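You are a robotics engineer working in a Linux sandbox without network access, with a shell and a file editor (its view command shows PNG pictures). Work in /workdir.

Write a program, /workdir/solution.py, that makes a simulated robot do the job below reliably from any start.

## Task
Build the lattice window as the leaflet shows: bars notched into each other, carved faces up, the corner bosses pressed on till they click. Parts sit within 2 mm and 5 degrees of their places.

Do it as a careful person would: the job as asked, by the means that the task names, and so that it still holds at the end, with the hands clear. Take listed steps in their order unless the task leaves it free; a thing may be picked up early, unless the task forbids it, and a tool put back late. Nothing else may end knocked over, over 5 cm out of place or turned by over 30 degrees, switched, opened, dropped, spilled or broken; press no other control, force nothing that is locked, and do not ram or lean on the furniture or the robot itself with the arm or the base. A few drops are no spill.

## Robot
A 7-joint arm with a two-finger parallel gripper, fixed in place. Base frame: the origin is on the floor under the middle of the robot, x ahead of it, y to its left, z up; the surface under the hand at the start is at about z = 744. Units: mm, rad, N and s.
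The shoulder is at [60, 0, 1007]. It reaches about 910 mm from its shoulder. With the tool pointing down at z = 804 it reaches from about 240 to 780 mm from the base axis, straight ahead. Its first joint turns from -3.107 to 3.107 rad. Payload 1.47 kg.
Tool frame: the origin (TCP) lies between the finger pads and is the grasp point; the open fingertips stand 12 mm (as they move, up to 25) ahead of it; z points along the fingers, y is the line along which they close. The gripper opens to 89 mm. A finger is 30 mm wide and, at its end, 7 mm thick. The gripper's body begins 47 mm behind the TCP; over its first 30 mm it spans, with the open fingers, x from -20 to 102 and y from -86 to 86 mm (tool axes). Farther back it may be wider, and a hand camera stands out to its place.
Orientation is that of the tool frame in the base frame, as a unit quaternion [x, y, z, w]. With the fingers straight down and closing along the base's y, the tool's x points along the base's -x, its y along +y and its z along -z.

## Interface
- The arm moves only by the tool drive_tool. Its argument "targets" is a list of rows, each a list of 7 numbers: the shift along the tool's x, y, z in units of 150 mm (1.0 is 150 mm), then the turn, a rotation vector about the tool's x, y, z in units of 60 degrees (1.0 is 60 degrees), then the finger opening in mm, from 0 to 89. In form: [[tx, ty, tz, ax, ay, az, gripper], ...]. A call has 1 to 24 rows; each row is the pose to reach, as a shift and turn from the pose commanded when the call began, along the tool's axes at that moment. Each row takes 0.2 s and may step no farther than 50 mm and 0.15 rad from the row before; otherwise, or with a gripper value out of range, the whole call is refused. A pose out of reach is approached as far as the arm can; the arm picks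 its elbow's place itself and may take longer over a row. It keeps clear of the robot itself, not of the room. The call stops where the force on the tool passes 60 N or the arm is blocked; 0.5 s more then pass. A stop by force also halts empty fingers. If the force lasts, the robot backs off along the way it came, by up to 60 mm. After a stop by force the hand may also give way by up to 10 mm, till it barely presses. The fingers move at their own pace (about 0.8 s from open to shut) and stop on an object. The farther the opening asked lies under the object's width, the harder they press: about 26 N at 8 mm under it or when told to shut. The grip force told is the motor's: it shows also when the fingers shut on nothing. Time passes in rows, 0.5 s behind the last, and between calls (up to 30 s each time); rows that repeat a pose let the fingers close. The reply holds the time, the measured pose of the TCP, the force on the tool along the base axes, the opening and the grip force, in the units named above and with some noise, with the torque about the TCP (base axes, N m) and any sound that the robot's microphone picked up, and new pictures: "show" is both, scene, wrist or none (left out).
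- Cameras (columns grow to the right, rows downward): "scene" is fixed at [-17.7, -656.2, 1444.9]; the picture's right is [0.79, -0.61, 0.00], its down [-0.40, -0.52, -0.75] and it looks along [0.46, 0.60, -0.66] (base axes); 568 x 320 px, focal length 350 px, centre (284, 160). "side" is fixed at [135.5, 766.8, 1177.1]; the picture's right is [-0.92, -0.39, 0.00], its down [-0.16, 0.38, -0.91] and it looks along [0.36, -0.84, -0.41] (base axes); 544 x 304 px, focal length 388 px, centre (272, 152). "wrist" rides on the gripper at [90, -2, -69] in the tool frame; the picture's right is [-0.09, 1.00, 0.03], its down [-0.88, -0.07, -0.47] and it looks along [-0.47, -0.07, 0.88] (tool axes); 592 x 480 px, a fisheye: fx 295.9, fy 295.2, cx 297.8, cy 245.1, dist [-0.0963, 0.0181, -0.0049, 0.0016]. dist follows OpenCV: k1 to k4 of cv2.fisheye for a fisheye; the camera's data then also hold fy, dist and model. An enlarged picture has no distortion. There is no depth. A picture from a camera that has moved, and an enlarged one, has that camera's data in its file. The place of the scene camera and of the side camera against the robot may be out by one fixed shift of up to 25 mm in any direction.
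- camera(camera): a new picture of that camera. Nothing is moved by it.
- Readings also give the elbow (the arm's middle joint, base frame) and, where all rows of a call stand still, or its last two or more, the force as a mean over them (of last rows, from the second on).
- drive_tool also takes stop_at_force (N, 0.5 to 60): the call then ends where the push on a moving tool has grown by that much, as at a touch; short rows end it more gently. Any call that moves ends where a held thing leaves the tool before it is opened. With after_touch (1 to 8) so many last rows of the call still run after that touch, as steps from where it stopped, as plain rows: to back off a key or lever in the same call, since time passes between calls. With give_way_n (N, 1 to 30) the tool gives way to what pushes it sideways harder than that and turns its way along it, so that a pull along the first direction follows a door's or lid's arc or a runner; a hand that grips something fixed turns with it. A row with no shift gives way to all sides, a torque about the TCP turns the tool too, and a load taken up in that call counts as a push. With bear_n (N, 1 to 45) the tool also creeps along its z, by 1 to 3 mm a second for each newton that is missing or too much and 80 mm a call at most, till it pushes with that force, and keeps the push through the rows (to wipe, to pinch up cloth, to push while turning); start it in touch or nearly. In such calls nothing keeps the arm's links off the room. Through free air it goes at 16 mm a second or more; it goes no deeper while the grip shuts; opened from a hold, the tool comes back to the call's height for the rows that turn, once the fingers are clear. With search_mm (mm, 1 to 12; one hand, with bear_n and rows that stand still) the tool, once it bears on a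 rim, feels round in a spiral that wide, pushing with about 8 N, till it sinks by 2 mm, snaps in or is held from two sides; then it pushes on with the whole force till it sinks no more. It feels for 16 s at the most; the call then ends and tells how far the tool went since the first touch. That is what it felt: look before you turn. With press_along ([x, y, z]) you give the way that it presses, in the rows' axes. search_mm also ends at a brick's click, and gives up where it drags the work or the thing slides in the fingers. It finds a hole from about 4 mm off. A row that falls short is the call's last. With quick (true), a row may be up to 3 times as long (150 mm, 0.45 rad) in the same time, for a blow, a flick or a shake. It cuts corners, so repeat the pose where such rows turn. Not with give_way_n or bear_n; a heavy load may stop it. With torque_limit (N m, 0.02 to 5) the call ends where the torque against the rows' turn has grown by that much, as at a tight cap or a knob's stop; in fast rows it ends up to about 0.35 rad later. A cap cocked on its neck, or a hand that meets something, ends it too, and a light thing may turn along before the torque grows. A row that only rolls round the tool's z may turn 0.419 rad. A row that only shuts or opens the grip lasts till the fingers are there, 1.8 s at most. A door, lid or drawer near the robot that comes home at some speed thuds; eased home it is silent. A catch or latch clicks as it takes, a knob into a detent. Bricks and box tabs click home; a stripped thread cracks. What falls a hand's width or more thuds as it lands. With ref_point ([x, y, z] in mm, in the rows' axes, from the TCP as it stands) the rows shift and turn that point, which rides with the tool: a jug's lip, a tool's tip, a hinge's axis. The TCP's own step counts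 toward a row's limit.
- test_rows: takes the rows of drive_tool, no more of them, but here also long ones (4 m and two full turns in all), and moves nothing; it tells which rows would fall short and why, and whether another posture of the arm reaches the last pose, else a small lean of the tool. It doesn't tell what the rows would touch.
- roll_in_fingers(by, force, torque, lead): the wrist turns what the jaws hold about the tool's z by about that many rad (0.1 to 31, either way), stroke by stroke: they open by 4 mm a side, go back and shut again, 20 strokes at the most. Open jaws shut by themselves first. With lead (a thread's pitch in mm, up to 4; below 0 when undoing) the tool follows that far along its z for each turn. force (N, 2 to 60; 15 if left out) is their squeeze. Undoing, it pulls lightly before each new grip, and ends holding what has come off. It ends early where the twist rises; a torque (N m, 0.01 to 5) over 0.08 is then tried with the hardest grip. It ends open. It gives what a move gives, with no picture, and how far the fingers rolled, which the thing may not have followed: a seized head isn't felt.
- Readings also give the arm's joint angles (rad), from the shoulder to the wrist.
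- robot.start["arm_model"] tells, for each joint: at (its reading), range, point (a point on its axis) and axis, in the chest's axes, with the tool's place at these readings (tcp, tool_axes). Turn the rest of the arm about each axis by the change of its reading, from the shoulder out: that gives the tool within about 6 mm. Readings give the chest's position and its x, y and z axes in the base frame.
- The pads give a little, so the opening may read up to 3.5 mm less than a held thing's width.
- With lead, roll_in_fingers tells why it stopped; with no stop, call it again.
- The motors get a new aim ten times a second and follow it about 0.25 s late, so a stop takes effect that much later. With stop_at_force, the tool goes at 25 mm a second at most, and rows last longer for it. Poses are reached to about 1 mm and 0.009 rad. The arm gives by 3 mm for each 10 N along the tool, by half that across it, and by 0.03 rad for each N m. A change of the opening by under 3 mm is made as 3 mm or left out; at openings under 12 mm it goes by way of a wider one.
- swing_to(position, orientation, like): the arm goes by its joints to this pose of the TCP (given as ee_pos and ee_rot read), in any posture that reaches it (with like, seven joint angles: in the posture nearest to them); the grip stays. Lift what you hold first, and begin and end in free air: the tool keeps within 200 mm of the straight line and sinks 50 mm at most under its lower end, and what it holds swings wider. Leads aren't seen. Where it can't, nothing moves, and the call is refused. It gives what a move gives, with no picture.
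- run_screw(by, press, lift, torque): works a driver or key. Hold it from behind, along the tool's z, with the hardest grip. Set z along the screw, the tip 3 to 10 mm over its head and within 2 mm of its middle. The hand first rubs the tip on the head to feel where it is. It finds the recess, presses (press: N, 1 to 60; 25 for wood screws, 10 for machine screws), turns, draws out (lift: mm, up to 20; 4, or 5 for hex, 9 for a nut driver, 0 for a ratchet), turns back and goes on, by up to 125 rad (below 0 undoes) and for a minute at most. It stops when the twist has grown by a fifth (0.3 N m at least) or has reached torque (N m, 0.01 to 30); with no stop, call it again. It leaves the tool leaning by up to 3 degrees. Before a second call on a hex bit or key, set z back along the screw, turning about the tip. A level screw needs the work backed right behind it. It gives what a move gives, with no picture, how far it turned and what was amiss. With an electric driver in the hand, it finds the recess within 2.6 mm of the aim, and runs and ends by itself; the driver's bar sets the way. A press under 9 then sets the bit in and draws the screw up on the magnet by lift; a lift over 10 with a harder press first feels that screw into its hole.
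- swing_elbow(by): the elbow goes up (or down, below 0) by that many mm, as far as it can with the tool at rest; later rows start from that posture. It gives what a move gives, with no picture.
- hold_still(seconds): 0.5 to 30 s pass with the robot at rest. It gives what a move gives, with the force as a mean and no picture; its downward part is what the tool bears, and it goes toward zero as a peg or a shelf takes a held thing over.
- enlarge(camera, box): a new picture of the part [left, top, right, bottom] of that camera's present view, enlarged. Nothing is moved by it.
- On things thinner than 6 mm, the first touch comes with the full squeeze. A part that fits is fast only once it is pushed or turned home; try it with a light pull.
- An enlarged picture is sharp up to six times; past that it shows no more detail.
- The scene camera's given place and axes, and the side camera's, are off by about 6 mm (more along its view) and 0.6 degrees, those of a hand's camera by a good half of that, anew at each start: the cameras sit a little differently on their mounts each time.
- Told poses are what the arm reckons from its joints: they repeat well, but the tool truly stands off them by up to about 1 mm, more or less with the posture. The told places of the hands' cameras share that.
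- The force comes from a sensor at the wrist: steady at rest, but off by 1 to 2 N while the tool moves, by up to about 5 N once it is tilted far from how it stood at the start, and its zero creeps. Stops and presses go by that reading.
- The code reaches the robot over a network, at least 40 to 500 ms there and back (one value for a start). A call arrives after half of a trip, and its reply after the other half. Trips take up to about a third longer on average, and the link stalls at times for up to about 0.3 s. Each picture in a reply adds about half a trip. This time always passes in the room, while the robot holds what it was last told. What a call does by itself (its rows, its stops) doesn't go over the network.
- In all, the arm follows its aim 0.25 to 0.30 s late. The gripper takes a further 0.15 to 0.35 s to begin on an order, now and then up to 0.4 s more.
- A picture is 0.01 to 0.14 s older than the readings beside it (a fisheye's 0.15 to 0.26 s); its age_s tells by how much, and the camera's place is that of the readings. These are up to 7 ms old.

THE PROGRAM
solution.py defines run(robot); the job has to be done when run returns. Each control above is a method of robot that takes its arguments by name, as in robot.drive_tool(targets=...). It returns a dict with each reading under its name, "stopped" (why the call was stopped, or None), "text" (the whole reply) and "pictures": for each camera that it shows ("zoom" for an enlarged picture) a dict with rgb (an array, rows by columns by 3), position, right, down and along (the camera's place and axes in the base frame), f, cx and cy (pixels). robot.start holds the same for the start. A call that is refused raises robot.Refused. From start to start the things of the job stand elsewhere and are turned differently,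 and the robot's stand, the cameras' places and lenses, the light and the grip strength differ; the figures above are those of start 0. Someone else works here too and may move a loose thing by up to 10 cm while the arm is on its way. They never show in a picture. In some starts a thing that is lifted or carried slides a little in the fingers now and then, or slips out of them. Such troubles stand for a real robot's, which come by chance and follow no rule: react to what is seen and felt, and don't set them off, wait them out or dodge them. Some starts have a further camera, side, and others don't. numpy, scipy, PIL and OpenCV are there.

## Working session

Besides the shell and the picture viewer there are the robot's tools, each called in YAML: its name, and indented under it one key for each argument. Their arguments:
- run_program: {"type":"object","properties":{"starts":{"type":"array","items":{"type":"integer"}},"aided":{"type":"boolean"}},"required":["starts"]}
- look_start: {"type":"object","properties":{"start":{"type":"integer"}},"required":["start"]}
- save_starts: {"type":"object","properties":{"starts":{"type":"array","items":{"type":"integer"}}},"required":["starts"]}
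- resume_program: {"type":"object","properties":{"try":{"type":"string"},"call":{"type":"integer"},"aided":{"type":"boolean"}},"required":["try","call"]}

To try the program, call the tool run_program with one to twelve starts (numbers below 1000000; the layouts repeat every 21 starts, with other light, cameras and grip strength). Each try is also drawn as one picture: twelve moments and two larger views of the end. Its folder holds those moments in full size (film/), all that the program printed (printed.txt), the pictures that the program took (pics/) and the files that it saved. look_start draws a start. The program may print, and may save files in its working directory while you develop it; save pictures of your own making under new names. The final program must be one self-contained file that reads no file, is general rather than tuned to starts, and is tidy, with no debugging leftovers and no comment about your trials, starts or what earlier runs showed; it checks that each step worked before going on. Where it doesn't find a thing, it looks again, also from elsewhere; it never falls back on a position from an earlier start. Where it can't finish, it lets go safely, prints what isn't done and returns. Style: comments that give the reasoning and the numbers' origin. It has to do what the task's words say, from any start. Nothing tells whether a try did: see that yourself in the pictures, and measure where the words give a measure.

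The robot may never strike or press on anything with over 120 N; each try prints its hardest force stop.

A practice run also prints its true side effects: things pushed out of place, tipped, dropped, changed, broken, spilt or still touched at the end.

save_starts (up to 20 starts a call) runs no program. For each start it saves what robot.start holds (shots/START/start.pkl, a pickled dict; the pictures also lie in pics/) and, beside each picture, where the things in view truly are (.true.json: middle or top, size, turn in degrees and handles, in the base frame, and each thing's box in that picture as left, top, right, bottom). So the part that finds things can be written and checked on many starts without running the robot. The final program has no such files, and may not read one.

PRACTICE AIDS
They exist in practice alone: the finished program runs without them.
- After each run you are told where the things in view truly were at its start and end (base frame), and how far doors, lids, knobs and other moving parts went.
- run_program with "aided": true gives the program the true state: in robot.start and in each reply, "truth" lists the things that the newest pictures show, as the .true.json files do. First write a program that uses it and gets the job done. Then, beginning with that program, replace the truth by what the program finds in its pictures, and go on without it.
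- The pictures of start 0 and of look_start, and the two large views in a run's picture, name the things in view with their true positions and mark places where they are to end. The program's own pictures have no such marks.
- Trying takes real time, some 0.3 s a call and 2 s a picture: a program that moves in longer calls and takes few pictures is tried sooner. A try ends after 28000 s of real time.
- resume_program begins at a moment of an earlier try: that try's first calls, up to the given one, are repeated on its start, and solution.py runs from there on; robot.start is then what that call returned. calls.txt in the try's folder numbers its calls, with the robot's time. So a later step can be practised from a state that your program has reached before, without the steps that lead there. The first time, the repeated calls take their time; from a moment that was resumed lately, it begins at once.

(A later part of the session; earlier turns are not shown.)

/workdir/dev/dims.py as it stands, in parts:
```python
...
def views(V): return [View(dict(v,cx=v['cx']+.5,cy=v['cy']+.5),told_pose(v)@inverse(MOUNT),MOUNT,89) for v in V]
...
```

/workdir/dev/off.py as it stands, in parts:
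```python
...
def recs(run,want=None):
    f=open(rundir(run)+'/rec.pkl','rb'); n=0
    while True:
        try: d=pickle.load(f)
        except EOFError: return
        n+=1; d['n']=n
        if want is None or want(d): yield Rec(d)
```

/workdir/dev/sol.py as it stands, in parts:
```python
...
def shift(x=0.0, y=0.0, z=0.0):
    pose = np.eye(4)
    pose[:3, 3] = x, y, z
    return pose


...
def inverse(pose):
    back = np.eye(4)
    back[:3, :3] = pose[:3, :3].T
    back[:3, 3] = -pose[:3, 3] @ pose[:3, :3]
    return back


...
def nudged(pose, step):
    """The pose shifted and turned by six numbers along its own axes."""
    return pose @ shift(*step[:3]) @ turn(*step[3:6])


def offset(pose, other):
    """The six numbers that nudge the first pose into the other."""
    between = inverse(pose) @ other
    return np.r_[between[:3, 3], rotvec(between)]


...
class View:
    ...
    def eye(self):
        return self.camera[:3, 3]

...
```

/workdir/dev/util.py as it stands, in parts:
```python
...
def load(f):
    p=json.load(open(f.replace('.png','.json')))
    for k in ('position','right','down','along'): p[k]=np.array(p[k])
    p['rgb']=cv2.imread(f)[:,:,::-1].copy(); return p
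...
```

```bash
cd /workdir && cat src/65_plan.py; cat dev/tail_dbg.py dev/tail1.py
```

```text
# ----------------------------------------------------------------------------
# Planning: where a piece belongs, how to take it and where to set it down
# ----------------------------------------------------------------------------

SQUARE_TURNS = [turn(*vector) for vector in Rotation.create_group("O").as_rotvec()]
ROUND_TURNS = [turn(z=angle) for angle in np.arange(12) * np.pi / 6]
RELEASE_GAP = 7  # mm by which the fingers open to let go; more would touch the neighbours
UPRIGHT, ON_END, ASTRAY = 0, 1, 2  # so many quarter turns from lying right


class Seat:
    """A piece's place on the frame.

    depth: how far over its place the piece starts to engage. drop: how far
    over it the piece has to be let go, as the fingers can't follow farther.
    """

    def __init__(self, kind, x, y, z, yaw, depth, drop=0.0):
        self.kind, self.place, self.yaw = kind, np.array([x, y, z], float), yaw
        self.depth, self.drop = depth, drop
        self.piece = None

    def poses(self, frame):
        """The poses in which a piece sits right here."""
        pose = frame.pose @ shift(*self.place * frame.shape.scale) @ turn(z=self.yaw)
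        return [pose @ spin for spin in ROUND_TURNS[::{BOSS: 1, CREST: 12}.get(self.kind, 6)]]

    def miss(self, piece, frame):
        """How far the piece's ends are, at worst, beside and over their places."""
        ends = [(side * piece.shape.size[0] / 2 * (self.kind != BOSS), 0, z)
                for side in (-1, 1) for z in (0, piece.shape.size[2] / 2)]
        misses = [carry(piece.pose, ends) - carry(pose, ends) for pose in self.poses(frame)]
        return min((np.linalg.norm(miss[:, :2], axis=1).max(), np.abs(miss[:, 2]).max())
                   for miss in misses)


def leaflet_seats():
    """The leaflet's steps 2 to 7, in its order; step 1 is the frame."""
    across, slot, pin = np.pi / 2, FRAME_TOP - SLOT_FLOOR, PIN_TOP - FRAME_TOP
    return ([Seat(DARK, 0, y, SLOT_FLOOR, 0, slot) for y in SLOTS]
            + [Seat(PALE, x, 0, SLOT_FLOOR, across, slot, drop=7.5) for x in SLOTS]
            + [Seat(CREST, 0, CREST_Y, FRAME_TOP, 0, PEG_TOP - FRAME_TOP)]
            + [Seat(SIDE, x, 0, FRAME_TOP, across, pin) for x in (-PIN, PIN)]
            + [Seat(CROSS, 0, y, FRAME_TOP, 0, pin - 6) for y in (-PIN, PIN)]
            + [Seat(BOSS, x, y, MOULDING_TOP, 0, PIN_TOP - MOULDING_TOP)
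               for x in (-PIN, PIN) for y in (-PIN, PIN)])


def attitude(shape, pose):
    """How a piece lies.

    Near the bench the hand can turn a piece over only about the line along which
    the fingers close. So a bar on its side is first stood on end and taken anew.
    """
    up = pose[2, :3]
    if up[2] > 0.71:
        return UPRIGHT
    return ON_END if (abs(up[0]) > 0.71 if shape.is_long else up[2] > -0.71) else ASTRAY


class Grasp:
    """A way to take a piece.

    facing: turns the piece's axes into ones with z up and y the line of closing.
    along, tips: where the middle of the fingertips is, off its middle and over its underside.
    """

    def __init__(self, shape, facing, along, tips, pitch, roll, spare):
        self.facing, self.roll = facing, roll
        lying = shape.resting(facing)
        points = carry(lying, shape.edges[:, :3] * shape.scale)
        _, self.width, height = np.ptp(carry(lying, shape.corners), axis=0)
        self.opening = self.width / np.cos(roll) + 7 * abs(roll) + spare
        lowest = 16 * np.sin(abs(pitch)) + (self.opening / 2 + 8) * np.sin(abs(roll)) + 1
        tips = max(tips, lowest, height - 18)
        tool = (shift(along, 0, (height + tips) / 2) @ turn(x=roll) @ shift(z=(tips - height) / 2)
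                @ turn(y=pitch) @ shift(z=tip_reach(self.width)) @ FINGERS_DOWN)
        self.held = inverse(tool) @ lying
        # How far the piece's two sides reach into the pads, which are 30 mm wide.
        x, _, z = carry(inverse(tool), points).T
        depth = np.minimum(tip_reach(self.width) - z, 15 - np.abs(x))
        self.bite = min(depth[side * points[:, 1] > self.width / 2 - 0.15].max()
                        for side in (-1, 1))


class Planner:
    def __init__(self, scene):
        self.scene, self.arm = scene, scene.arm
        self.random = np.random.default_rng(0)
        self.whim = 0.0  # raised after setbacks, so that the same plan isn't tried over and over

    def crowding(self, tool, opening):
        return self.scene.surroundings.crowding(tool[None], opening)[0]

    def strain(self, tool, opening):
        """What speaks against a pose: a twisted wrist, a stretched arm, tall things near."""
        return (abs(self.arm.polar(tool)[3]) / 20 + max(15 - self.arm.spare_reach(tool), 0) / 25
                + self.crowding(tool, opening))

    def facings(self, piece):
        """The turns that lay the piece as it lies now, with a width that the fingers span."""
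        up = piece.pose[2, :3]
        if piece.kind == BOSS and abs(up[2]) > 0.71:
            return [spin @ turn(x=np.pi * (up[2] < 0)) for spin in ROUND_TURNS]
        turns = sorted(SQUARE_TURNS, key=lambda facing: -facing[2, :3] @ up)[:4]
        return [facing for facing in turns if np.abs(facing[1, :3]) @ piece.shape.size < 70
                and (piece.shape.is_long or abs(facing[1, 2]) < 0.5)]

    def best_grasp(self, piece, tips, pitches, rolls, purpose):
        """The cheapest grasp for which `purpose` gives a cost and an outcome, not None."""
        scene, arm, shape = self.scene, self.arm, piece.shape
        lying = shape.is_long and abs(piece.pose[2, 0]) < 0.71
        alongs = np.arange(-88, 89, 8) * shape.scale if lying else (-10, -5, 0, 5, 10)
        options = [(abs(along) / 100 + abs(pitch) + 3 * abs(roll) + 0.3 * (spare < 8)
                    + self.whim * self.random.random(), facing, along, pitch, roll, spare)
                   for facing, along, pitch, roll, spare in itertools.product(
                       self.facings(piece), alongs, pitches, rolls, (12, 5))]
        best = np.inf, None, None
        for cost, facing, along, pitch, roll, spare in sorted(options, key=lambda one: one[0]):
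            if cost >= best[0]:
                break
            grasp = Grasp(shape, facing, along, tips, pitch, roll, spare)
            tool = piece.pose @ inverse(grasp.held)
            if grasp.bite < 3.5 or not arm.suits(tool):
                continue
            cost += max(8 - grasp.bite, 0) / 10 + self.strain(tool, grasp.opening)
            if cost >= best[0] or not scene.fits(tool, grasp.opening, scene.others()):
                continue
            extra, outcome = purpose(grasp)
            if outcome is not None and cost + extra < best[0] and arm.can_reach(tool):
                best = cost + extra, grasp, outcome
                grasp.text = f"along {along:.0f} pitch {pitch:.2f} roll {roll:.2f} spare {spare} bite {grasp.bite:.1f} cost {best[0]:.2f} twist {arm.polar(tool)[3]:.1f}"  # DBG
        return best[1:]

    def seating(self, seat, held, width, slack=0.0):
        """The cost and the pose of the best way to bring a piece, so held, to its seat."""
        scene, arm, frame = self.scene, self.arm, self.scene.frame
        options = []
        for pose in seat.poses(frame):
            tool = shift(z=seat.drop * frame.shape.scale + slack) @ pose @ inverse(held)
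            # The camera should look along the lintel or the sill, not out over the bench.
            outlook = abs(carry(inverse(frame.pose) @ tool, (60, 0, 0))[0])
            options.append((outlook / 150 + self.strain(tool, width), pose, tool))
        for cost, pose, tool in sorted(options, key=lambda one: one[0]):
            if arm.suits(tool) and scene.fits(tool, width + RELEASE_GAP, [frame, *scene.built]):
                return cost, pose
        return np.inf, None

    def for_seat(self, piece, seat):
        """A square grasp with which the piece can go straight to the seat, or None."""
        def to_seat(grasp):
            # Within 10 mm of something tall, it is better drawn out with the hand aslant.
            if self.crowding(piece.pose @ inverse(grasp.held), grasp.opening) > 0.5:
                return np.inf, None
            return self.seating(seat, grasp.held, grasp.width)

        if attitude(piece.shape, piece.pose) != UPRIGHT:
            return None
        return self.best_grasp(piece, (2.5 + seat.drop) * piece.shape.scale, [0], [0], to_seat)[0]

    def for_bench(self, piece):
        """A grasp, and the way to lay the piece down, that bring it nearer or turn it over."""
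        shape, now = piece.shape, attitude(piece.shape, piece.pose)
        if now == UPRIGHT:
            return self.best_grasp(piece, 2, np.arange(-9, 10) * 0.1, np.arange(-10, 11) * 0.06,
                                   lambda grasp: (0, shape.resting(np.eye(4))))

        def quarter_turn(grasp):
            for side in (-1, 1):
                rest = shape.resting(turn(y=side * np.pi / 2) @ grasp.facing)
                hand = hand_shape(round(grasp.opening), True).corners
                z = carry(rest @ inverse(grasp.held), hand)[:, 2]
                fall = max(-z[hand[:, 2] > 0].min(), 0)  # if the fingertips land first
                if attitude(shape, rest) < now and fall < 8 and z[hand[:, 2] < -40].min() > 6:
                    # To stand a bar up, its length has to be in the camera's sight.
                    return fall / 5 + 2 * (shape.is_long and now == ASTRAY) * (
                        grasp.held[0, 3] < 25), rest
            return np.inf, None

        return self.best_grasp(piece, 2, np.arange(-8, 9) * np.pi / 16, [0], quarter_turn)

    def free_spot(self, rest, seat):
        """A pose on the bare bench for the load, from which it can be taken on."""
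        scene, arm, load = self.scene, self.arm, self.scene.load
        ground, surroundings = Ground(scene.others(), scene.bench_z), scene.surroundings
        places = plan_points(MAP_LOW, MAP_HIGH, 20, scene.bench_z).reshape(-1, 3)
        radius = np.linalg.norm((places - arm.shoulder)[:, :2], axis=1)
        places = places[(radius > 330) & (radius < 660)]
        poses = np.array([turn(z=yaw) @ rest for yaw in np.arange(16) * np.pi / 8])[:, None]
        poses = (poses + np.array([shift(*place) - np.eye(4) for place in places])).reshape(-1, 4, 4)
        tools, points = poses @ inverse(load.pose), carry_each(poses, load.shape.skin[::5])
        turning = Rotation.from_matrix(tools[:, :3, :3] @ arm.pose[:3, :3].T).magnitude()
        spacing = np.minimum(ground.spacing(points), surroundings.room(points) - 15).min(1)
        spacing = np.minimum(spacing, surroundings.from_edge(points).min(1) - 30)
        cost = (np.maximum(45 - spacing, 0) ** 2 / 150
                + 10 * surroundings.crowding(tools, arm.opening + 16)
                + np.linalg.norm((tools - arm.pose)[:, :2, 3], axis=1) / 200 + turning / 2)
        fallback = None
        for _ in range(60):
            best = cost.argmin()
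            pose, tool = poses[best], tools[best]
            cost[(np.abs(tools - tool) < (0.01, 0.01, 0.01, 50)).all((1, 2))] = np.inf
            if (arm.suits(tool) and scene.fits(shift(z=8) @ tool, arm.opening + 16, scene.others())
                    and arm.can_reach(tool)):
                piece = Piece(load.kind, load.shape, pose)
                if (self.for_seat(piece, seat) if attitude(load.shape, pose) == UPRIGHT
                        else self.for_bench(piece)[0]):
                    return pose
                fallback = pose if fallback is None else fallback
        if fallback is None:
            raise Setback("there is no free spot on the bench")
        return fallback

import pickle
np.set_printoptions(precision=2,suppress=True,linewidth=200)
MM=np.array([1,1,1,1e3,1e3,1e3]); _n=[0]
def record(tag,score,views,pieces,blockers,first):
    _n[0]+=1
    d=dict(tag=tag,score=score,first=first,scale=pieces[0].shape.scale,pieces=[(p.kind,p.pose) for p in pieces],
           blockers=[(len(s.edges),p) for s,p in blockers],
           views=[dict(png=cv2.imencode('.png',v.rgb,[cv2.IMWRITE_PNG_COMPRESSION,1])[1].tobytes(),f=v.f,centre=v.centre,tool=v.tool,mount=v.mount,opening=v.opening) for v in views])
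    pickle.dump(d,open('rec.pkl','ab')); print('   #%d'%_n[0])
_run=run
import time as _time
def run(robot):
    t=_time.process_time()
    _run(robot)
    print('cpu',round(_time.process_time()-t)); print('.\n'*25)
```

```bash
cd /workdir && grep -n "PICK\|grip\|put \|:" runs/019_start15/printed.txt | sed -n 1,200p | cut -c1-220 | grep -n -B6 -A8 "didn't close" | head -60; head -3 runs/019_start15/calls.txt | cut -c1-300
```

```text
22-295:pale bar: stopped in row 7: the held thing left the tool; the commanded pose is now the measured one
23-331:PICK pale bar [605.47  90.5  745.12] att 2 bench along -25 pitch 0.00 roll 0.00 spare 12 bite 8.4 cost 0.38 twist 1.0 t 850.7
24-336:  grip 16.7 16.7 [-0.4  0.3  0.3] [-0.02  0.4   0.08  0.81  0.22  1.79]
25-341:  put [607.72  76.8  830.78] [13.07 -0.    0.35  3.5   2.54 -1.11] [-0.54  0.78  0.2   1.99  1.51  1.43 -2.76]
26-342:PICK pale bar [600.    80.   830.78] att 1 bench along -5 pitch -0.98 roll 0.00 spare 12 bite 8.0 cost 1.06 twist -0.6 t 897.1
27-349:  grip 0.0 10.4 [-0.6  0.4  0.2] [ -0.03  -8.8   10.22  70.49 -42.82 -43.1 ]
28:350:pale bar: the fingers didn't close on its width of 10 mm
29-386:PICK pale bar [691.52  46.91 748.26] att 0 seat along 0 pitch 0.00 roll 0.00 spare 12 bite 6.3 cost 0.60 twist -0.5 t 983.9
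30-391:  grip 10.3 10.4 [-0.2  0.5  0.7] [-0.46  0.34  0.27  0.39 -1.3  -4.16]
31-411:PICK crest [ 660.74 -505.91  747.21] att 0 bench along 10 pitch -0.50 roll 0.00 spare 12 bite 8.5 cost 0.70 twist -0.8 t 1046.5
32-416:  grip 58.7 58.5 [-0.4  0.5  0.6] [ 0.1  -0.   -0.02  1.22  1.72 -2.32]
33-421:  put [ 540.  -440.   739.9] [-0.18 -0.89  0.84 -0.2   0.6   2.51] [-0.55  0.73 -0.15  1.72 -0.67  0.48  1.5 ]
34-422:PICK crest [ 540.   -440.    747.21] att 0 seat along 0 pitch 0.00 roll 0.00 spare 12 bite 11.8 cost 0.12 twist 2.3 t 1087.8
35-428:  grip 58.7 58.5 [-0.4  0.7  1.1] [-0.01  0.05  0.09 -2.94  4.8   3.41]
36-433:crest: it doesn't sit in the fingers as it should
1 0.2 s camera
2 6.5 s drive_tool
3 7.9 s drive_tool
```

```bash
cd /workdir && cat src/55_room.py; cat dev/off.py | head -80
```

```text
# ----------------------------------------------------------------------------
# The room to move in
# ----------------------------------------------------------------------------

MAP_LOW, MAP_HIGH = np.array([100.0, -900.0]), np.array([1150.0, 900.0])  # covers the arm's reach
LEAFLET_LEAN = 0.5  # rad; its board measures about 420 by 310 mm and stands on a 200 mm foot


def look_up(grid, cell, points):
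    index = np.moveaxis((points[..., :2] - MAP_LOW) / cell, -1, 0)[::-1]
    return ndimage.map_coordinates(grid, index, order=1, mode="nearest")


def signed_distance(inside, cell):
    """How far each cell of a grid is from a region (below 0: within it)."""
    if not inside.any():
        return np.full(inside.shape, 1e4)
    cells = ndimage.distance_transform_edt(~inside) - ndimage.distance_transform_edt(inside)
    return (cells - 0.5 * np.sign(cells)) * cell


def bench_mask(view, bench_z, spots):
    """The pixels that have the bench's colour.

    That colour is first taken as the commonest one at the spots, and then
    followed outward as glare and shade change it bit by bit.
    """
    pixels = view.project(np.column_stack([spots, np.full(len(spots), bench_z)]))[None]
    shown = sample(view.free(), pixels)[0] > 0.99
    if not shown.any():
        return 0 * view.free()
    small = cv2.resize(view.rgb, None, fx=0.25, fy=0.25, interpolation=cv2.INTER_AREA)
    tone = np.log(cv2.medianBlur(small, 3) + np.float32(8))
    tone = np.dstack([tone[..., 0] - tone[..., 1], tone[..., 1] - tone[..., 2], tone.mean(2)])
    usual = np.zeros_like(tone) + np.median(sample(tone, pixels / 4)[0][shown], axis=0)
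    for _ in range(12):
        spread = np.abs(usual) * (0.12, 0.2, 0) + (0.045, 0.04, 0.35)  # the wood's own figure
        mask = np.float32((np.abs(tone - usual) < spread).all(2))
        sure = cv2.erode(mask, np.ones((5, 5)))[..., None]
        sums = cv2.GaussianBlur(np.dstack([tone * sure, sure]), (0, 0), 7)
        usual = (sums[..., :3] + 0.01 * usual) / (sums[..., 3:] + 0.01)
    return cv2.resize(mask, view.rgb.shape[1::-1]) * view.free()


def find_leaflet(frame, views):
    """The leaflet on its stand, if it is found in the stretch behind the lintel, else None."""
    back, top = 310 * np.sin(LEAFLET_LEAN), 310 * np.cos(LEAFLET_LEAN)
    board = Shape([Solid([(rectangle(-210, 210, 0, 1), 0),
                          (rectangle(-210, 210, back, back + 1), top)], ROUNDED)])
    guess, fits = frame.pose @ shift(y=265), []
    views = sorted(views, key=lambda view: -len(visible_edges(board, guess, view)))
    views = [view.coarse() for view in views[:3]]  # its printed border would pass for its outline
    for board.scale in np.arange(0.85, 1.2, 0.02):
        steps = steps_grid((128, 8), (80, 8), None, None, None, (0.3, 0.03))
        fits.append((*best_fit(board, guess, views, steps, 8, LEVEL), board.scale))
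    pose, score, scale = best_of(fits)
    print("leaflet", offset(frame.pose, pose)[[0, 1, 5]], round(420 * scale), round(score, 2))  # DBG
    stand = Solid([(rectangle(-210, 210, 0, 200), 0), (rectangle(-210, 210, back, 200), top)])
    return Piece("leaflet", Shape([stand], scale=scale), pose) if score > 0.75 else None


def hand_balls(opening):
    """Balls (x, y, z, radius) round the fingers, their links, the gripper, camera and wrist."""
    half = opening / 2
    return ([(0, side * y, z, radius) for side in (-1, 1)
             for y, z, radius in ((half + 5, 5, 20), (half + 15, -35, 25), (22, -85, 40))]
            + [(90, 0, -80, 28), (0, 0, -150, 50), (0, 0, -240, 60)])


class Surroundings:
    """Where the bench ends, and where tall things (the leaflet, ornaments) may stand.

    A 10 mm cube of space is free if some view shows bare bench, or a flat
    piece of the kit, through it or through one beneath it.
    """

    CELL = 10.0

    def __init__(self, views, masks, pieces, leaflet, bench_z):
        self.origin = np.r_[MAP_LOW, bench_z]
        ground = plan_points(self.origin, MAP_HIGH, self.CELL, bench_z)
        cubes = np.concatenate([ground + (0, 0, self.CELL * k) for k in range(30)])
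        free = np.zeros(cubes.shape[:2], bool)
        votes = np.zeros(ground.shape[:2])
        for view, mask in zip(views, masks):
            mask = cv2.morphologyEx(mask, cv2.MORPH_OPEN, np.ones((7, 7)))
            for piece in pieces:
                outline = np.clip(view.project(around(piece.corners, 12)), -2e4, 2e4)
                cv2.fillConvexPoly(mask, cv2.convexHull(outline.astype(np.int32)), 1)
            free |= sample(mask * view.free(), view.project(cubes)) > 0.5
            votes += sample((2 * mask - 1) * view.free(), view.project(ground))
        top = cv2.morphologyEx(np.uint8(votes > 0), cv2.MORPH_OPEN, np.ones((5, 5)))
        labels = cv2.connectedComponents(top)[1]
        largest = labels == np.bincount(labels[labels > 0], minlength=1).argmax()
        top = cv2.fillConvexPoly(0 * top, cv2.convexHull(cv2.findNonZero(np.uint8(largest))), 1)
        inland = signed_distance(top == 0, self.CELL)
        taken = np.cumprod(~free.reshape(30, *top.shape), axis=0) > 0
        taken &= taken[4] & (inland > 20)  # what is lower than 40 mm is a stain or a shadow
        taken &= np.linalg.norm(ground[..., :2], axis=2) > 450  # nearer in is the robot's stand
        gap = leaflet.gap(cubes).reshape(taken.shape) if leaflet else np.full(taken.shape, 1e4)
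        taken &= gap[0] > 65  # the leaflet's fitted shape stands in for its colour and shadow
        # Brass mirrors the bench at its rim and a jug's belly overhangs, so the rest is let out.
        taken = ndimage.maximum_filter(taken, (5, 3, 3))
        self.distance = np.minimum(signed_distance(taken, self.CELL), gap)
        # A floor of the bench's colour could pass for it, so only the kit's own stretch is trusted.
        outline = (np.vstack([piece.corners for piece in pieces])[:, :2] - MAP_LOW) / self.CELL
        used = cv2.fillConvexPoly(0 * top, cv2.convexHull(np.rint(outline).astype(np.int32)), 1)
        self.inland = np.minimum(inland, 75 - signed_distance(used > 0, self.CELL))

    def room(self, points):
        """How far each point is from the nearest tall thing."""
        index = np.moveaxis((points - self.origin) / self.CELL, -1, 0)[::-1]
        over = np.maximum(index[0] + 1 - len(self.distance), 0) * self.CELL
        return ndimage.map_coordinates(self.distance, index, order=1, mode="nearest") + over

    def from_edge(self, points):
        """How far each point lies in from the bench's edge."""
        return look_up(self.inland, self.CELL, points)

    def crowding(self, tools, opening, load=None):
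        """How near hand and load come to tall things at each pose: 0 from 35 mm, 1 at 5 mm."""
        balls = hand_balls(opening)
        if load:
            length, width, _ = load.shape.size
            balls += [(*load.middle + along * (length - width) * load.pose[:3, 0], width / 2 + 3)
                      for along in np.linspace(-0.5, 0.5, 5)]
        balls = np.array(balls)
        gaps = self.room(carry_each(tools, balls[:, :3])) - balls[:, 3]
        return (np.maximum((35 - gaps) / 30, 0) ** 4).sum(1)


class Ground:
    """A plan of the frame and the pieces: how high they reach and how far off they are."""

    CELL = 5.0

    def __init__(self, things, bench_z):
        tops = np.zeros(plan_points(MAP_LOW, MAP_HIGH, self.CELL, 0).shape[:2], np.float32)
        bodies = [carry(thing.pose, solid.corners * thing.shape.scale)
                  for thing in things for solid in thing.shape.solids]
        for corners in sorted(bodies, key=lambda corners: corners[:, 2].max()):
            outline = np.rint((corners[:, :2] - MAP_LOW) / self.CELL).astype(np.int32)
            cv2.fillConvexPoly(tops, cv2.convexHull(outline), float(corners[:, 2].max() - bench_z))
        self.gaps = ndimage.distance_transform_edt(tops == 0) * self.CELL
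        self.tops = cv2.dilate(tops, np.ones((5, 5))) + bench_z

    def spacing(self, points):
        return look_up(self.gaps, self.CELL, points)

    def headroom(self, points):
        """How far the points, at the least, are over what lies within 10 mm of them."""
        return (points[:, 2] - look_up(self.tops, self.CELL, points)).min()
import os; os.environ['OMP_NUM_THREADS']=os.environ['OPENBLAS_NUM_THREADS']='1'
import sys,pickle,glob,json,time
from util import save,mont,loadall,load
from sol import *
np.set_printoptions(precision=2,suppress=True,linewidth=200)
def truth(s):
    th={}
    for f in glob.glob(f'/workdir/shots/{s}/pics/*.true.json'):
        for t in json.load(open(f))['things']: th[(t['name'],tuple(t['centre']))]=t
    return list(th.values())
def run_views(run):
    st=pickle.load(open(f"/workdir/shots/{run.split('start')[1]}/start.pkl",'rb')); T=shift(*st['ee_pos']); T[:3,:3]=Rotation.from_quat(st['ee_rot']).as_matrix()
    M=inverse(T)@told_pose(st['pictures']['wrist'])
    return [View(v,told_pose(v)@inverse(M),M,89) for v in loadall(run)]
def mosaic(views,z,low=(150,-750),high=(1050,700),cell=1.):
    P=plan_points(low,high,cell,z); im=np.zeros(P.shape,np.uint8); best=np.zeros(P.shape[:2])
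    for v in views:
        u=v.project(P); st=unit(v.eye-P)[...,2]*(sample(v.free(),u)>.99); b=st>best; im[b]=sample(v.rgb,u)[b]; best[b]=st[b]
    return im
def overlay(v,items,k=1.):
    im=cv2.resize(v.rgb,None,fx=k,fy=k,interpolation=cv2.INTER_CUBIC)
    for i,(S,p) in enumerate(items):
        e=visible_edges(S,p,v,items[:i]+items[i+1:]); u=(v.project(carry(p,e[:,:3]*S.scale))+.5)*k
        im[u[:,1].astype(int),u[:,0].astype(int)]=(0,255,255) if i else (0,255,0)
    return im
_S=kit_shapes(); _K={len(s.edges):k for k,s in _S.items()}
class Rec:
    def __init__(s,d):
        s.__dict__.update(d); s.d=d
        for x in _S.values(): x.scale=d['scale']
        s.views=[View(dict(rgb=cv2.imdecode(np.frombuffer(v['png'],np.uint8),1),f=v['f'],cx=v['centre'][0]+.5,cy=v['centre'][1]+.5),v['tool'],v['mount'],v['opening']) for v in d['views']]
        s.pieces=[Piece(k,_S[k],p) for k,p in d['pieces']]; s.piece=s.pieces[0]
        s.blockers=[(_S[_K[min(_K,key=lambda m:abs(m-n))]],p) for n,p in d['blockers']]
def rundir(run): return glob.glob(f'/workdir/runs/{run}*')[0] if not isinstance(run,tuple) else f'/workdir/runs/{run[0]:03d}_start{run[1]}'
def recs(run,want=None):
    f=open(rundir(run)+'/rec.pkl','rb'); n=0
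    while True:
        try: d=pickle.load(f)
        except EOFError: return
        n+=1; d['n']=n
        if want is None or want(d): yield Rec(d)
```

```bash
cd /workdir && sed -n 336,352p runs/019_start15/printed.txt | cut -c1-260; awk '$2>880 && $2<935' runs/019_start15/calls.txt | grep -v "enlarge\|test_rows" | cut -c1-160
```

```text
  grip 16.7 16.7 [-0.4  0.3  0.3] [-0.02  0.4   0.08  0.81  0.22  1.79]
  load [-0.07 -0.61 -0.   -0.02  0.28  3.16] 0.93
   #99
  load [ -0.36   0.88  -0.05  -0.1   -2.33 -16.51] 0.79
   #100
  put [607.72  76.8  830.78] [13.07 -0.    0.35  3.5   2.54 -1.11] [-0.54  0.78  0.2   1.99  1.51  1.43 -2.76]
PICK pale bar [600.    80.   830.78] att 1 bench along -5 pitch -0.98 roll 0.00 spare 12 bite 8.0 cost 1.06 twist -0.6 t 897.1
   elbow [-0.99 -0.65  1.52] [-0.99 -0.65  1.52] [8.0, 175.1, 1242.1] [8.0, 175.1, 1242.1] [-0.14  0.02 -0.01] None
  confirm pale bar [600.    80.   830.78] [ -0.     1.98   0.32 -10.31] 0.92
   #101
   elbow [-1.47 -0.59  1.78] [-1.47 -0.59  1.78] [94.2, 176.1, 1245.1] [94.2, 176.1, 1245.1] [-0.3   0.2  -0.23] None
  confirm pale bar [598.91  78.21 830.79] [-0.    0.34 -0.07 -0.2 ] 0.67
   #102
  grip 0.0 10.4 [-0.6  0.4  0.2] [ -0.03  -8.8   10.22  70.49 -42.82 -43.1 ]
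pale bar: the fingers didn't close on its width of 10 mm
   elbow [-3.03 -0.23  2.95] [-3.03 -0.23  2.94] [177.1, 3.0, 1281.1] [177.1, 3.0, 1281.1] [-0.4  -0.26  0.48] None
   frame [ 0.17  2.25 -0.08 -0.22] 0.78
455 881.0 s drive_tool
459 887.2 s drive_tool
460 888.6 s hold_still
462 891.7 s drive_tool
463 893.2 s drive_tool
464 895.4 s drive_tool
465 897.1 s drive_tool
468 905.0 s drive_tool
469 906.9 s drive_tool
470 908.2 s swing_elbow
471 909.6 s hold_still
473 912.4 s drive_tool
474 913.7 s swing_elbow
475 915.1 s hold_still
477 916.9 s drive_tool
478 919.0 s drive_tool
479 921.2 s drive_tool
480 923.1 s drive_tool
481 925.1 s drive_tool
482 926.6 s drive_tool
483 929.4 s drive_tool
484 930.7 s swing_elbow
485 932.1 s hold_still
```

```bash
cd /workdir && python3 -c "
import pickle
s=pickle.load(open('shots/15/start.pkl','rb'))
m=s['arm_model']
for k,v in m.items(): print(k,v)
"
cat > solution.py <<'E'
import numpy as np
def run(robot):
    print(robot.start['text'])
    print({k:v for k,v in robot.start.items() if k not in ('text','pictures','arm_model')})
    for by in (-30,30,-60):
        try:
            r=robot.swing_elbow(by=by); print(by,r['joint angles'],r['elbow'],r['ee_pos'],r['text'][-200:])
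        except robot.Refused as e: print(e)
E
```

```text
at [-1.04109, -0.40841, -0.01553, 2.08392, -0.00646, 1.46887, 2.08567]
range [[-3.05433, 3.05433], [-2.02458, 2.05949], [-3.05433, 3.05433], [-0.05236, 3.15905], [-3.05433, 3.05433], [-1.65806, 3.10669], [-3.05433, 3.05433]]
point [[60.0, 0.0, 0.0], [60.0, 0.0, 0.0], [1.2, 100.4, 268.9], [24.9, 58.4, 289.8], [196.5, -245.1, 331.0], [196.5, -245.1, 331.0], [233.8, -311.0, 233.8]]
axis [[0.0, 0.0, 1.0], [0.863, 0.5052, 0.0], [-0.2006, 0.3427, 0.9178], [0.8701, 0.4928, 0.0062], [0.4907, -0.865, -0.1046], [0.8698, 0.4934, -0.0002], [-0.0016, 0.0024, -1.0]]
slides [False, False, False, False, False, False, False]
tcp [233.6, -310.6, 84.0]
tool_axes [[-1.0, -0.0012, 0.0016], [-0.0012, 1.0, 0.0024], [-0.0016, 0.0024, -1.0]]
```

resume_program:
  try: "019_start15"
  call: 478

```text
start 15: the program ran to its end; ended at 925 s after 3 calls; force stops 0; side effects: none; picture: runs/020_start15/film.png
truly, at the start (base frame, mm): dark lattice bar middle [695.0, 138.0, 749.0], turned -102.0 degrees; pale lattice bar middle [641.0, -1.0, 749.0], turned -5.0 degrees; dark lattice bar middle [542.0, 122.0, 749.0], turned 80.0 degrees; pale lattice bar middle [511.0, 121.0, 749.0], turned 81.0 degrees; dark lattice bar middle [842.0, 97.0, 749.0], turned -23.0 degrees; pale lattice bar middle [625.0, 156.0, 749.0], turned -101.0 degrees; dark lattice bar middle [467.0, -441.0, 749.0], turned 93.0 degrees; pale lattice bar middle [575.0, 117.0, 749.0], turned -97.0 degrees; side moulding middle [326.0, -434.0, 747.0], turned -104.0 degrees; cross moulding middle [434.0, 243.0, 747.0], turned 96.0 degrees; side moulding middle [405.0, -440.0, 747.0], turned 88.0 degrees; cross moulding middle [614.0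, -572.0, 747.0], turned -176.0 degrees; peacock crest middle [662.0, -507.0, 748.0], turned 5.0 degrees; corner boss middle [597.0, -357.0, 748.0], turned 147.0 degrees; corner boss middle [736.0, -71.0, 748.0], turned 156.0 degrees; corner boss middle [681.0, -338.0, 748.0], turned -105.0 degrees
truly, at the end (base frame, mm): dark lattice bar middle [542.0, -159.0, 757.0], turned 82.0 degrees; pale lattice bar middle [499.0, -102.0, 757.0], turned -8.0 degrees; dark lattice bar middle [509.0, -155.0, 757.0], turned -98.0 degrees; pale lattice bar middle [495.0, -136.0, 757.0], turned -8.0 degrees; dark lattice bar middle [443.0, -146.0, 757.0], turned 82.0 degrees; pale lattice bar middle [693.0, 47.0, 749.0], turned 155.0 degrees; dark lattice bar middle [476.0, -150.0, 757.0], turned 82.0 degrees; pale lattice bar middle [490.0, -169.0, 757.0], turned 172.0 degrees; side moulding middle [326.0, -434.0, 747.0], turned -104.0 degrees; cross moulding middle [434.0, 243.0, 747.0], turned 96.0 degrees; side moulding middle [405.0, -440.0, 747.0], turned 88.0 degrees; cross moulding middle [614.0, -572.0, 747.0], turned -176.0 degrees; peacock crest middle [662.0, -507.0, 748.0], turned 5.0 degrees; corner boss middle [597.0, -357.0, 748.0], turned 147.0 degrees; corner boss middle [736.0, -71.0, 748.0], turned 156.0 degrees; corner boss middle [681.0, -338.0, 748.0], turned -105.0 degrees
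t: 919.0
ee_pos: [585.8, 91.7, 913.0]
ee_rot: [0.881, -0.137, 0.449, 0.06]
wrist_force: [-0.5, 0.4, 0.3]
moment: [-0.04, -0.01, 0.01]
opening: 22.9
grasp_force: 0.1
joint angles: [-1.562, -0.696, 1.881, 2.096, 2.765, -0.133, -1.833]
elbow: [108.1, 201.0, 1221.9]
joints allow a turn about the tool's z of: [5.236, -2.618]
chest position: [-0.0, -0.0, 1007.0]
chest axes: [[1.0, 0.0, 0.0], [0.0, 1.0, 0.0], [0.0, 0.0, 1.0]]
{'stopped': None, 't': 919.0, 'ee_pos': [585.8, 91.7, 913.0], 'ee_rot': [0.881, -0.137, 0.449, 0.06], 'wrist_force': [-0.5, 0.4, 0.3], 'moment': [-0.04, -0.01, 0.01], 'opening': 22.9, 'grasp_force': 0.1, 'joint angles': [-1.562, -0.696, 1.881, 2.096, 2.765, -0.133, -1.833], 'elbow': [108.1, 201.0, 1221.9], "joints allow a turn about the tool's z of": [5.236, -2.618], 'chest position': [-0.0, -0.0, 1007.0], 'chest axes': [[1.0, 0.0, 0.0], [0.0, 1.0, 0.0], [0.0, 0.0, 1.0]]}
-30 [-1.452, -0.808, 1.873, 2.253, 2.014, -0.026, -0.932] [83.1, 226.9, 1198.0] [585.4, 91.5, 912.6] .1
joint angles: [-1.452, -0.808, 1.873, 2.253, 2.014, -0.026, -0.932]
elbow: [83.1, 226.9, 1198.0]
chest position: [-0.0, -0.0, 1007.0]
chest axes: [[1.0, 0.0, 0.0], [0.0, 1.0, 0.0], [0.0, 0.0, 1.0]]
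30 [-1.55, -0.707, 1.899, 2.119, 2.601, -0.124, -1.641] [104.9, 204.0, 1218.9] [585.8, 91.3, 913.1] .1
joint angles: [-1.55, -0.707, 1.899, 2.119, 2.601, -0.124, -1.641]
elbow: [104.9, 204.0, 1218.9]
chest position: [-0.0, -0.0, 1007.0]
chest axes: [[1.0, 0.0, 0.0], [0.0, 1.0, 0.0], [0.0, 0.0, 1.0]]
-60 [-1.375, -0.983, 1.778, 2.314, 1.869, 0.136, -0.677] [62.0, 255.0, 1160.0] [585.3, 91.3, 912.5] 0.0
joint angles: [-1.375, -0.983, 1.778, 2.314, 1.869, 0.136, -0.677]
elbow: [62.0, 255.0, 1160.0]
chest position: [-0.0, -0.0, 1007.0]
chest axes: [[1.0, 0.0, 0.0], [0.0, 1.0, 0.0], [0.0, 0.0, 1.0]]
```

```bash
cd /workdir && cat > solution.py <<'E'
def run(robot):
    print(robot.start['text'])
E
```

```text
(no output)
```

resume_program:
  try: "019_start15"
  call: 472

```text
start 15: the program ran to its end; ended at 910 s after 0 calls; force stops 0; side effects: none; picture: runs/021_start15/film.png
truly, at the start (base frame, mm): dark lattice bar middle [695.0, 138.0, 749.0], turned -102.0 degrees; pale lattice bar middle [641.0, -1.0, 749.0], turned -5.0 degrees; dark lattice bar middle [542.0, 122.0, 749.0], turned 80.0 degrees; pale lattice bar middle [511.0, 121.0, 749.0], turned 81.0 degrees; dark lattice bar middle [842.0, 97.0, 749.0], turned -23.0 degrees; pale lattice bar middle [625.0, 156.0, 749.0], turned -101.0 degrees; dark lattice bar middle [467.0, -441.0, 749.0], turned 93.0 degrees; pale lattice bar middle [575.0, 117.0, 749.0], turned -97.0 degrees; side moulding middle [326.0, -434.0, 747.0], turned -104.0 degrees; cross moulding middle [434.0, 243.0, 747.0], turned 96.0 degrees; side moulding middle [405.0, -440.0, 747.0], turned 88.0 degrees; cross moulding middle [614.0, -572.0, 747.0], turned -176.0 degrees; peacock crest middle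 [662.0, -507.0, 748.0], turned 5.0 degrees; corner boss middle [597.0, -357.0, 748.0], turned 147.0 degrees; corner boss middle [736.0, -71.0, 748.0], turned 156.0 degrees; corner boss middle [681.0, -338.0, 748.0], turned -105.0 degrees
truly, at the end (base frame, mm): dark lattice bar middle [542.0, -159.0, 757.0], turned 82.0 degrees; pale lattice bar middle [499.0, -102.0, 757.0], turned -8.0 degrees; dark lattice bar middle [509.0, -155.0, 757.0], turned -98.0 degrees; pale lattice bar middle [495.0, -136.0, 757.0], turned -8.0 degrees; dark lattice bar middle [443.0, -146.0, 757.0], turned 82.0 degrees; pale lattice bar middle [599.0, 78.0, 832.0], turned 58.0 degrees; dark lattice bar middle [476.0, -150.0, 757.0], turned 82.0 degrees; pale lattice bar middle [490.0, -169.0, 757.0], turned 172.0 degrees; side moulding middle [326.0, -434.0, 747.0], turned -104.0 degrees; cross moulding middle [434.0, 243.0, 747.0], turned 96.0 degrees; side moulding middle [405.0, -440.0, 747.0], turned 88.0 degrees; cross moulding middle [614.0, -572.0, 747.0], turned -176.0 degrees; peacock crest middle [662.0, -507.0, 748.0], turned 5.0 degrees; corner boss middle [597.0, -357.0, 748.0], turned 147.0 degrees; corner boss middle [736.0, -71.0, 748.0], turned 156.0 degrees; corner boss middle [681.0, -338.0, 748.0], turned -105.0 degrees
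2.07 times; it has an f, cx and cy of its own
```

```bash
cd /workdir; cd dev; python3 -c "
from off import *
for r in recs((19,15),lambda d:d['n'] in (101,102)):
    print(r.n, r.views[0].tool[:3,3], Rotation.from_matrix(r.views[0].tool[:3,:3]).as_quat().round(3))
"
```

```text
101 [470.53 130.28 900.95] [ 0.9  -0.09  0.42  0.03]
102 [568.19 105.95 929.15] [ 0.89 -0.11  0.44  0.05]
```

```bash
cd /workdir/dev; python3 -c "
from off import *
P=shift(585.8,91.7,913.0); P[:3,:3]=Rotation.from_quat([0.881,-0.137,0.449,0.06]).as_matrix()
tool=P@inverse(nudged(np.eye(4),np.array([-0.03,-8.8,10.22,.07049,-.04282,-.0431])))
print(tool)
for r in recs((19,15),lambda d:d['n'] in (101,102)):
    print(r.n, offset(tool@shift(z=-35),r.views[0].tool)*[1,1,1,1e3,1e3,1e3])
"; cd ..; grep -h "fall\|fell\|short" runs/*/printed.txt | cut -c1-260 | sort | uniq -c | sort -rn | head -8
```

```text
[[  0.51  -0.37   0.77 574.62]
 [ -0.22  -0.93  -0.3   86.63]
 [  0.83  -0.01  -0.56 918.6 ]
 [  0.     0.     0.     1.  ]]
101 [ -77.39   -1.45  -49.02  155.9  -103.04 -107.21]
102 [  1.3  -15.65  18.29 113.57 -73.59 -79.08]
      1 NEW 4 {'stopped': None, 'text': 'would fall short: row 8, 9, 10, 11 (row 8: joint 4 at its end (1 is at the shoulder); short by 11.0 mm and 0.14 rad; no clear posture reaches the last pose from here; it does with the tool turned by [0.0, 0.0, -0.262] rad about
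      1 NEW 3 {'stopped': None, 'text': "would fall short: row 3 (row 3: the arm would meet the robot's body; short by 34.0 mm and 0.087 rad; no clear posture reaches the last pose from here; it does with the tool turned by [0.157, 0.087, 0.192] rad about the base axe
      1 NEW 2 {'stopped': None, 'text': 'would fall short: row 3 (row 3: the arm is stretched; short by 22.0 mm and 0.07 rad; no clear posture reaches the last pose from here; it does with the tool turned by [0.401, -0.209, -0.262] rad about the base axes)', 'would fa
```

```bash
cd /workdir && cat > solution.py <<'E'
def run(robot):
    print(robot.start['text'])
    print([k for k in robot.start])
E
```

```text
(no output)
```

resume_program:
  try: "019_start15"
  call: 468

```text
start 15: the program ran to its end; ended at 905 s after 0 calls; force stops 0; side effects: none; picture: runs/022_start15/film.png
truly, at the start (base frame, mm): dark lattice bar middle [695.0, 138.0, 749.0], turned -102.0 degrees; pale lattice bar middle [641.0, -1.0, 749.0], turned -5.0 degrees; dark lattice bar middle [542.0, 122.0, 749.0], turned 80.0 degrees; pale lattice bar middle [511.0, 121.0, 749.0], turned 81.0 degrees; dark lattice bar middle [842.0, 97.0, 749.0], turned -23.0 degrees; pale lattice bar middle [625.0, 156.0, 749.0], turned -101.0 degrees; dark lattice bar middle [467.0, -441.0, 749.0], turned 93.0 degrees; pale lattice bar middle [575.0, 117.0, 749.0], turned -97.0 degrees; side moulding middle [326.0, -434.0, 747.0], turned -104.0 degrees; cross moulding middle [434.0, 243.0, 747.0], turned 96.0 degrees; side moulding middle [405.0, -440.0, 747.0], turned 88.0 degrees; cross moulding middle [614.0, -572.0, 747.0], turned -176.0 degrees; peacock crest middle [662.0, -507.0, 748.0],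 turned 5.0 degrees; corner boss middle [597.0, -357.0, 748.0], turned 147.0 degrees; corner boss middle [736.0, -71.0, 748.0], turned 156.0 degrees; corner boss middle [681.0, -338.0, 748.0], turned -105.0 degrees
truly, at the end (base frame, mm): dark lattice bar middle [542.0, -159.0, 757.0], turned 82.0 degrees; pale lattice bar middle [499.0, -102.0, 757.0], turned -8.0 degrees; dark lattice bar middle [509.0, -155.0, 757.0], turned -98.0 degrees; pale lattice bar middle [495.0, -136.0, 757.0], turned -8.0 degrees; dark lattice bar middle [443.0, -146.0, 757.0], turned 82.0 degrees; pale lattice bar middle [599.0, 78.0, 832.0], turned 58.0 degrees; dark lattice bar middle [476.0, -150.0, 757.0], turned 82.0 degrees; pale lattice bar middle [490.0, -169.0, 757.0], turned 172.0 degrees; side moulding middle [326.0, -434.0, 747.0], turned -104.0 degrees; cross moulding middle [434.0, 243.0, 747.0], turned 96.0 degrees; side moulding middle [405.0, -440.0, 747.0], turned 88.0 degrees; cross moulding middle [614.0, -572.0, 747.0], turned -176.0 degrees; peacock crest middle [662.0, -507.0, 748.0], turned 5.0 degrees; corner boss middle [597.0, -357.0, 748.0], turned 147.0 degrees; corner boss middle [736.0, -71.0, 748.0], turned 156.0 degrees; corner boss middle [681.0, -338.0, 748.0], turned -105.0 degrees
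t: 905.0
ee_pos: [486.6, 119.2, 900.6]
ee_rot: [0.914, -0.008, 0.405, -0.032]
wrist_force: [-0.7, 0.7, 0.3]
moment: [-0.08, -0.05, -0.03]
opening: 22.9
grasp_force: 0.1
joint angles: [-0.86, -0.335, 1.251, 2.456, 3.019, -0.007, -2.496]
elbow: [45.1, 94.0, 1288.9]
joints allow a turn about the tool's z of: [5.585, -1.571]
chest position: [-0.0, -0.0, 1007.0]
chest axes: [[1.0, 0.0, 0.0], [0.0, 1.0, 0.0], [0.0, 0.0, 1.0]]
['stopped', 'text', 't', 'ee_pos', 'ee_rot', 'wrist_force', 'moment', 'opening', 'grasp_force', 'joint angles', 'elbow', "joints allow a turn about the tool's z of", 'chest position', 'chest axes', 'pictures', 'arm_model']
```

```bash
cd /workdir && python3 - <<'E'
import glob,re,numpy as np
o=[]
for f in glob.glob('runs/01[5-9]*/printed.txt'):
    for l in open(f):
        if l.startswith('  grip'):
            b=re.findall(r'\[([^\]]*)\]',l)
            v=np.array(b[1].split(),float); o.append((np.linalg.norm(v[:3]),np.linalg.norm(v[3:]),np.linalg.norm(np.array(b[0].split(),float))))
o=np.array(o); print(len(o)); 
for k in range(3): print(np.sort(o[:,k])[-12:].round(2), np.median(o[:,k]))
h=[float(l.split()[2]) for f in glob.glob('runs/01[5-9]*/printed.txt') for l in open(f) if l.startswith('   home')]
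print(np.sort(h)[-10:])
E
cat dev/ed.py
```

```text
367
[ 0.98  0.99  1.01  1.06  1.1   1.1   1.12  1.2   1.31  1.49  1.5  13.49] 0.5028916384272063
[ 7.93  7.95  7.99  8.    8.04  8.34  8.41  8.68  8.74  8.94  9.31 93.06] 3.822878496630517
[1.7  1.7  1.82 1.91 1.93 2.25 2.3  2.34 2.38 2.79 2.84 2.89] 0.7211102550927979
[1.11 1.12 1.12 1.18 1.19 1.22 1.22 1.3  1.83 1.86]
import glob
def sub(p,a,b,n=1):
    p=glob.glob(f'/workdir/src/{p}*')[0]; s=open(p).read(); assert s.count(a)==n,(p,a,s.count(a)); open(p,'w').write(s.replace(a,b))
def cut(p,a,z,b):
    "replace from a up to (not including) z"
    p=glob.glob(f'/workdir/src/{p}*')[0]; s=open(p).read(); assert s.count(a)==1,(p,a,s.count(a)); i=s.index(a); j=s.index(z,i+len(a)); open(p,'w').write(s[:i]+b+s[j:])
```

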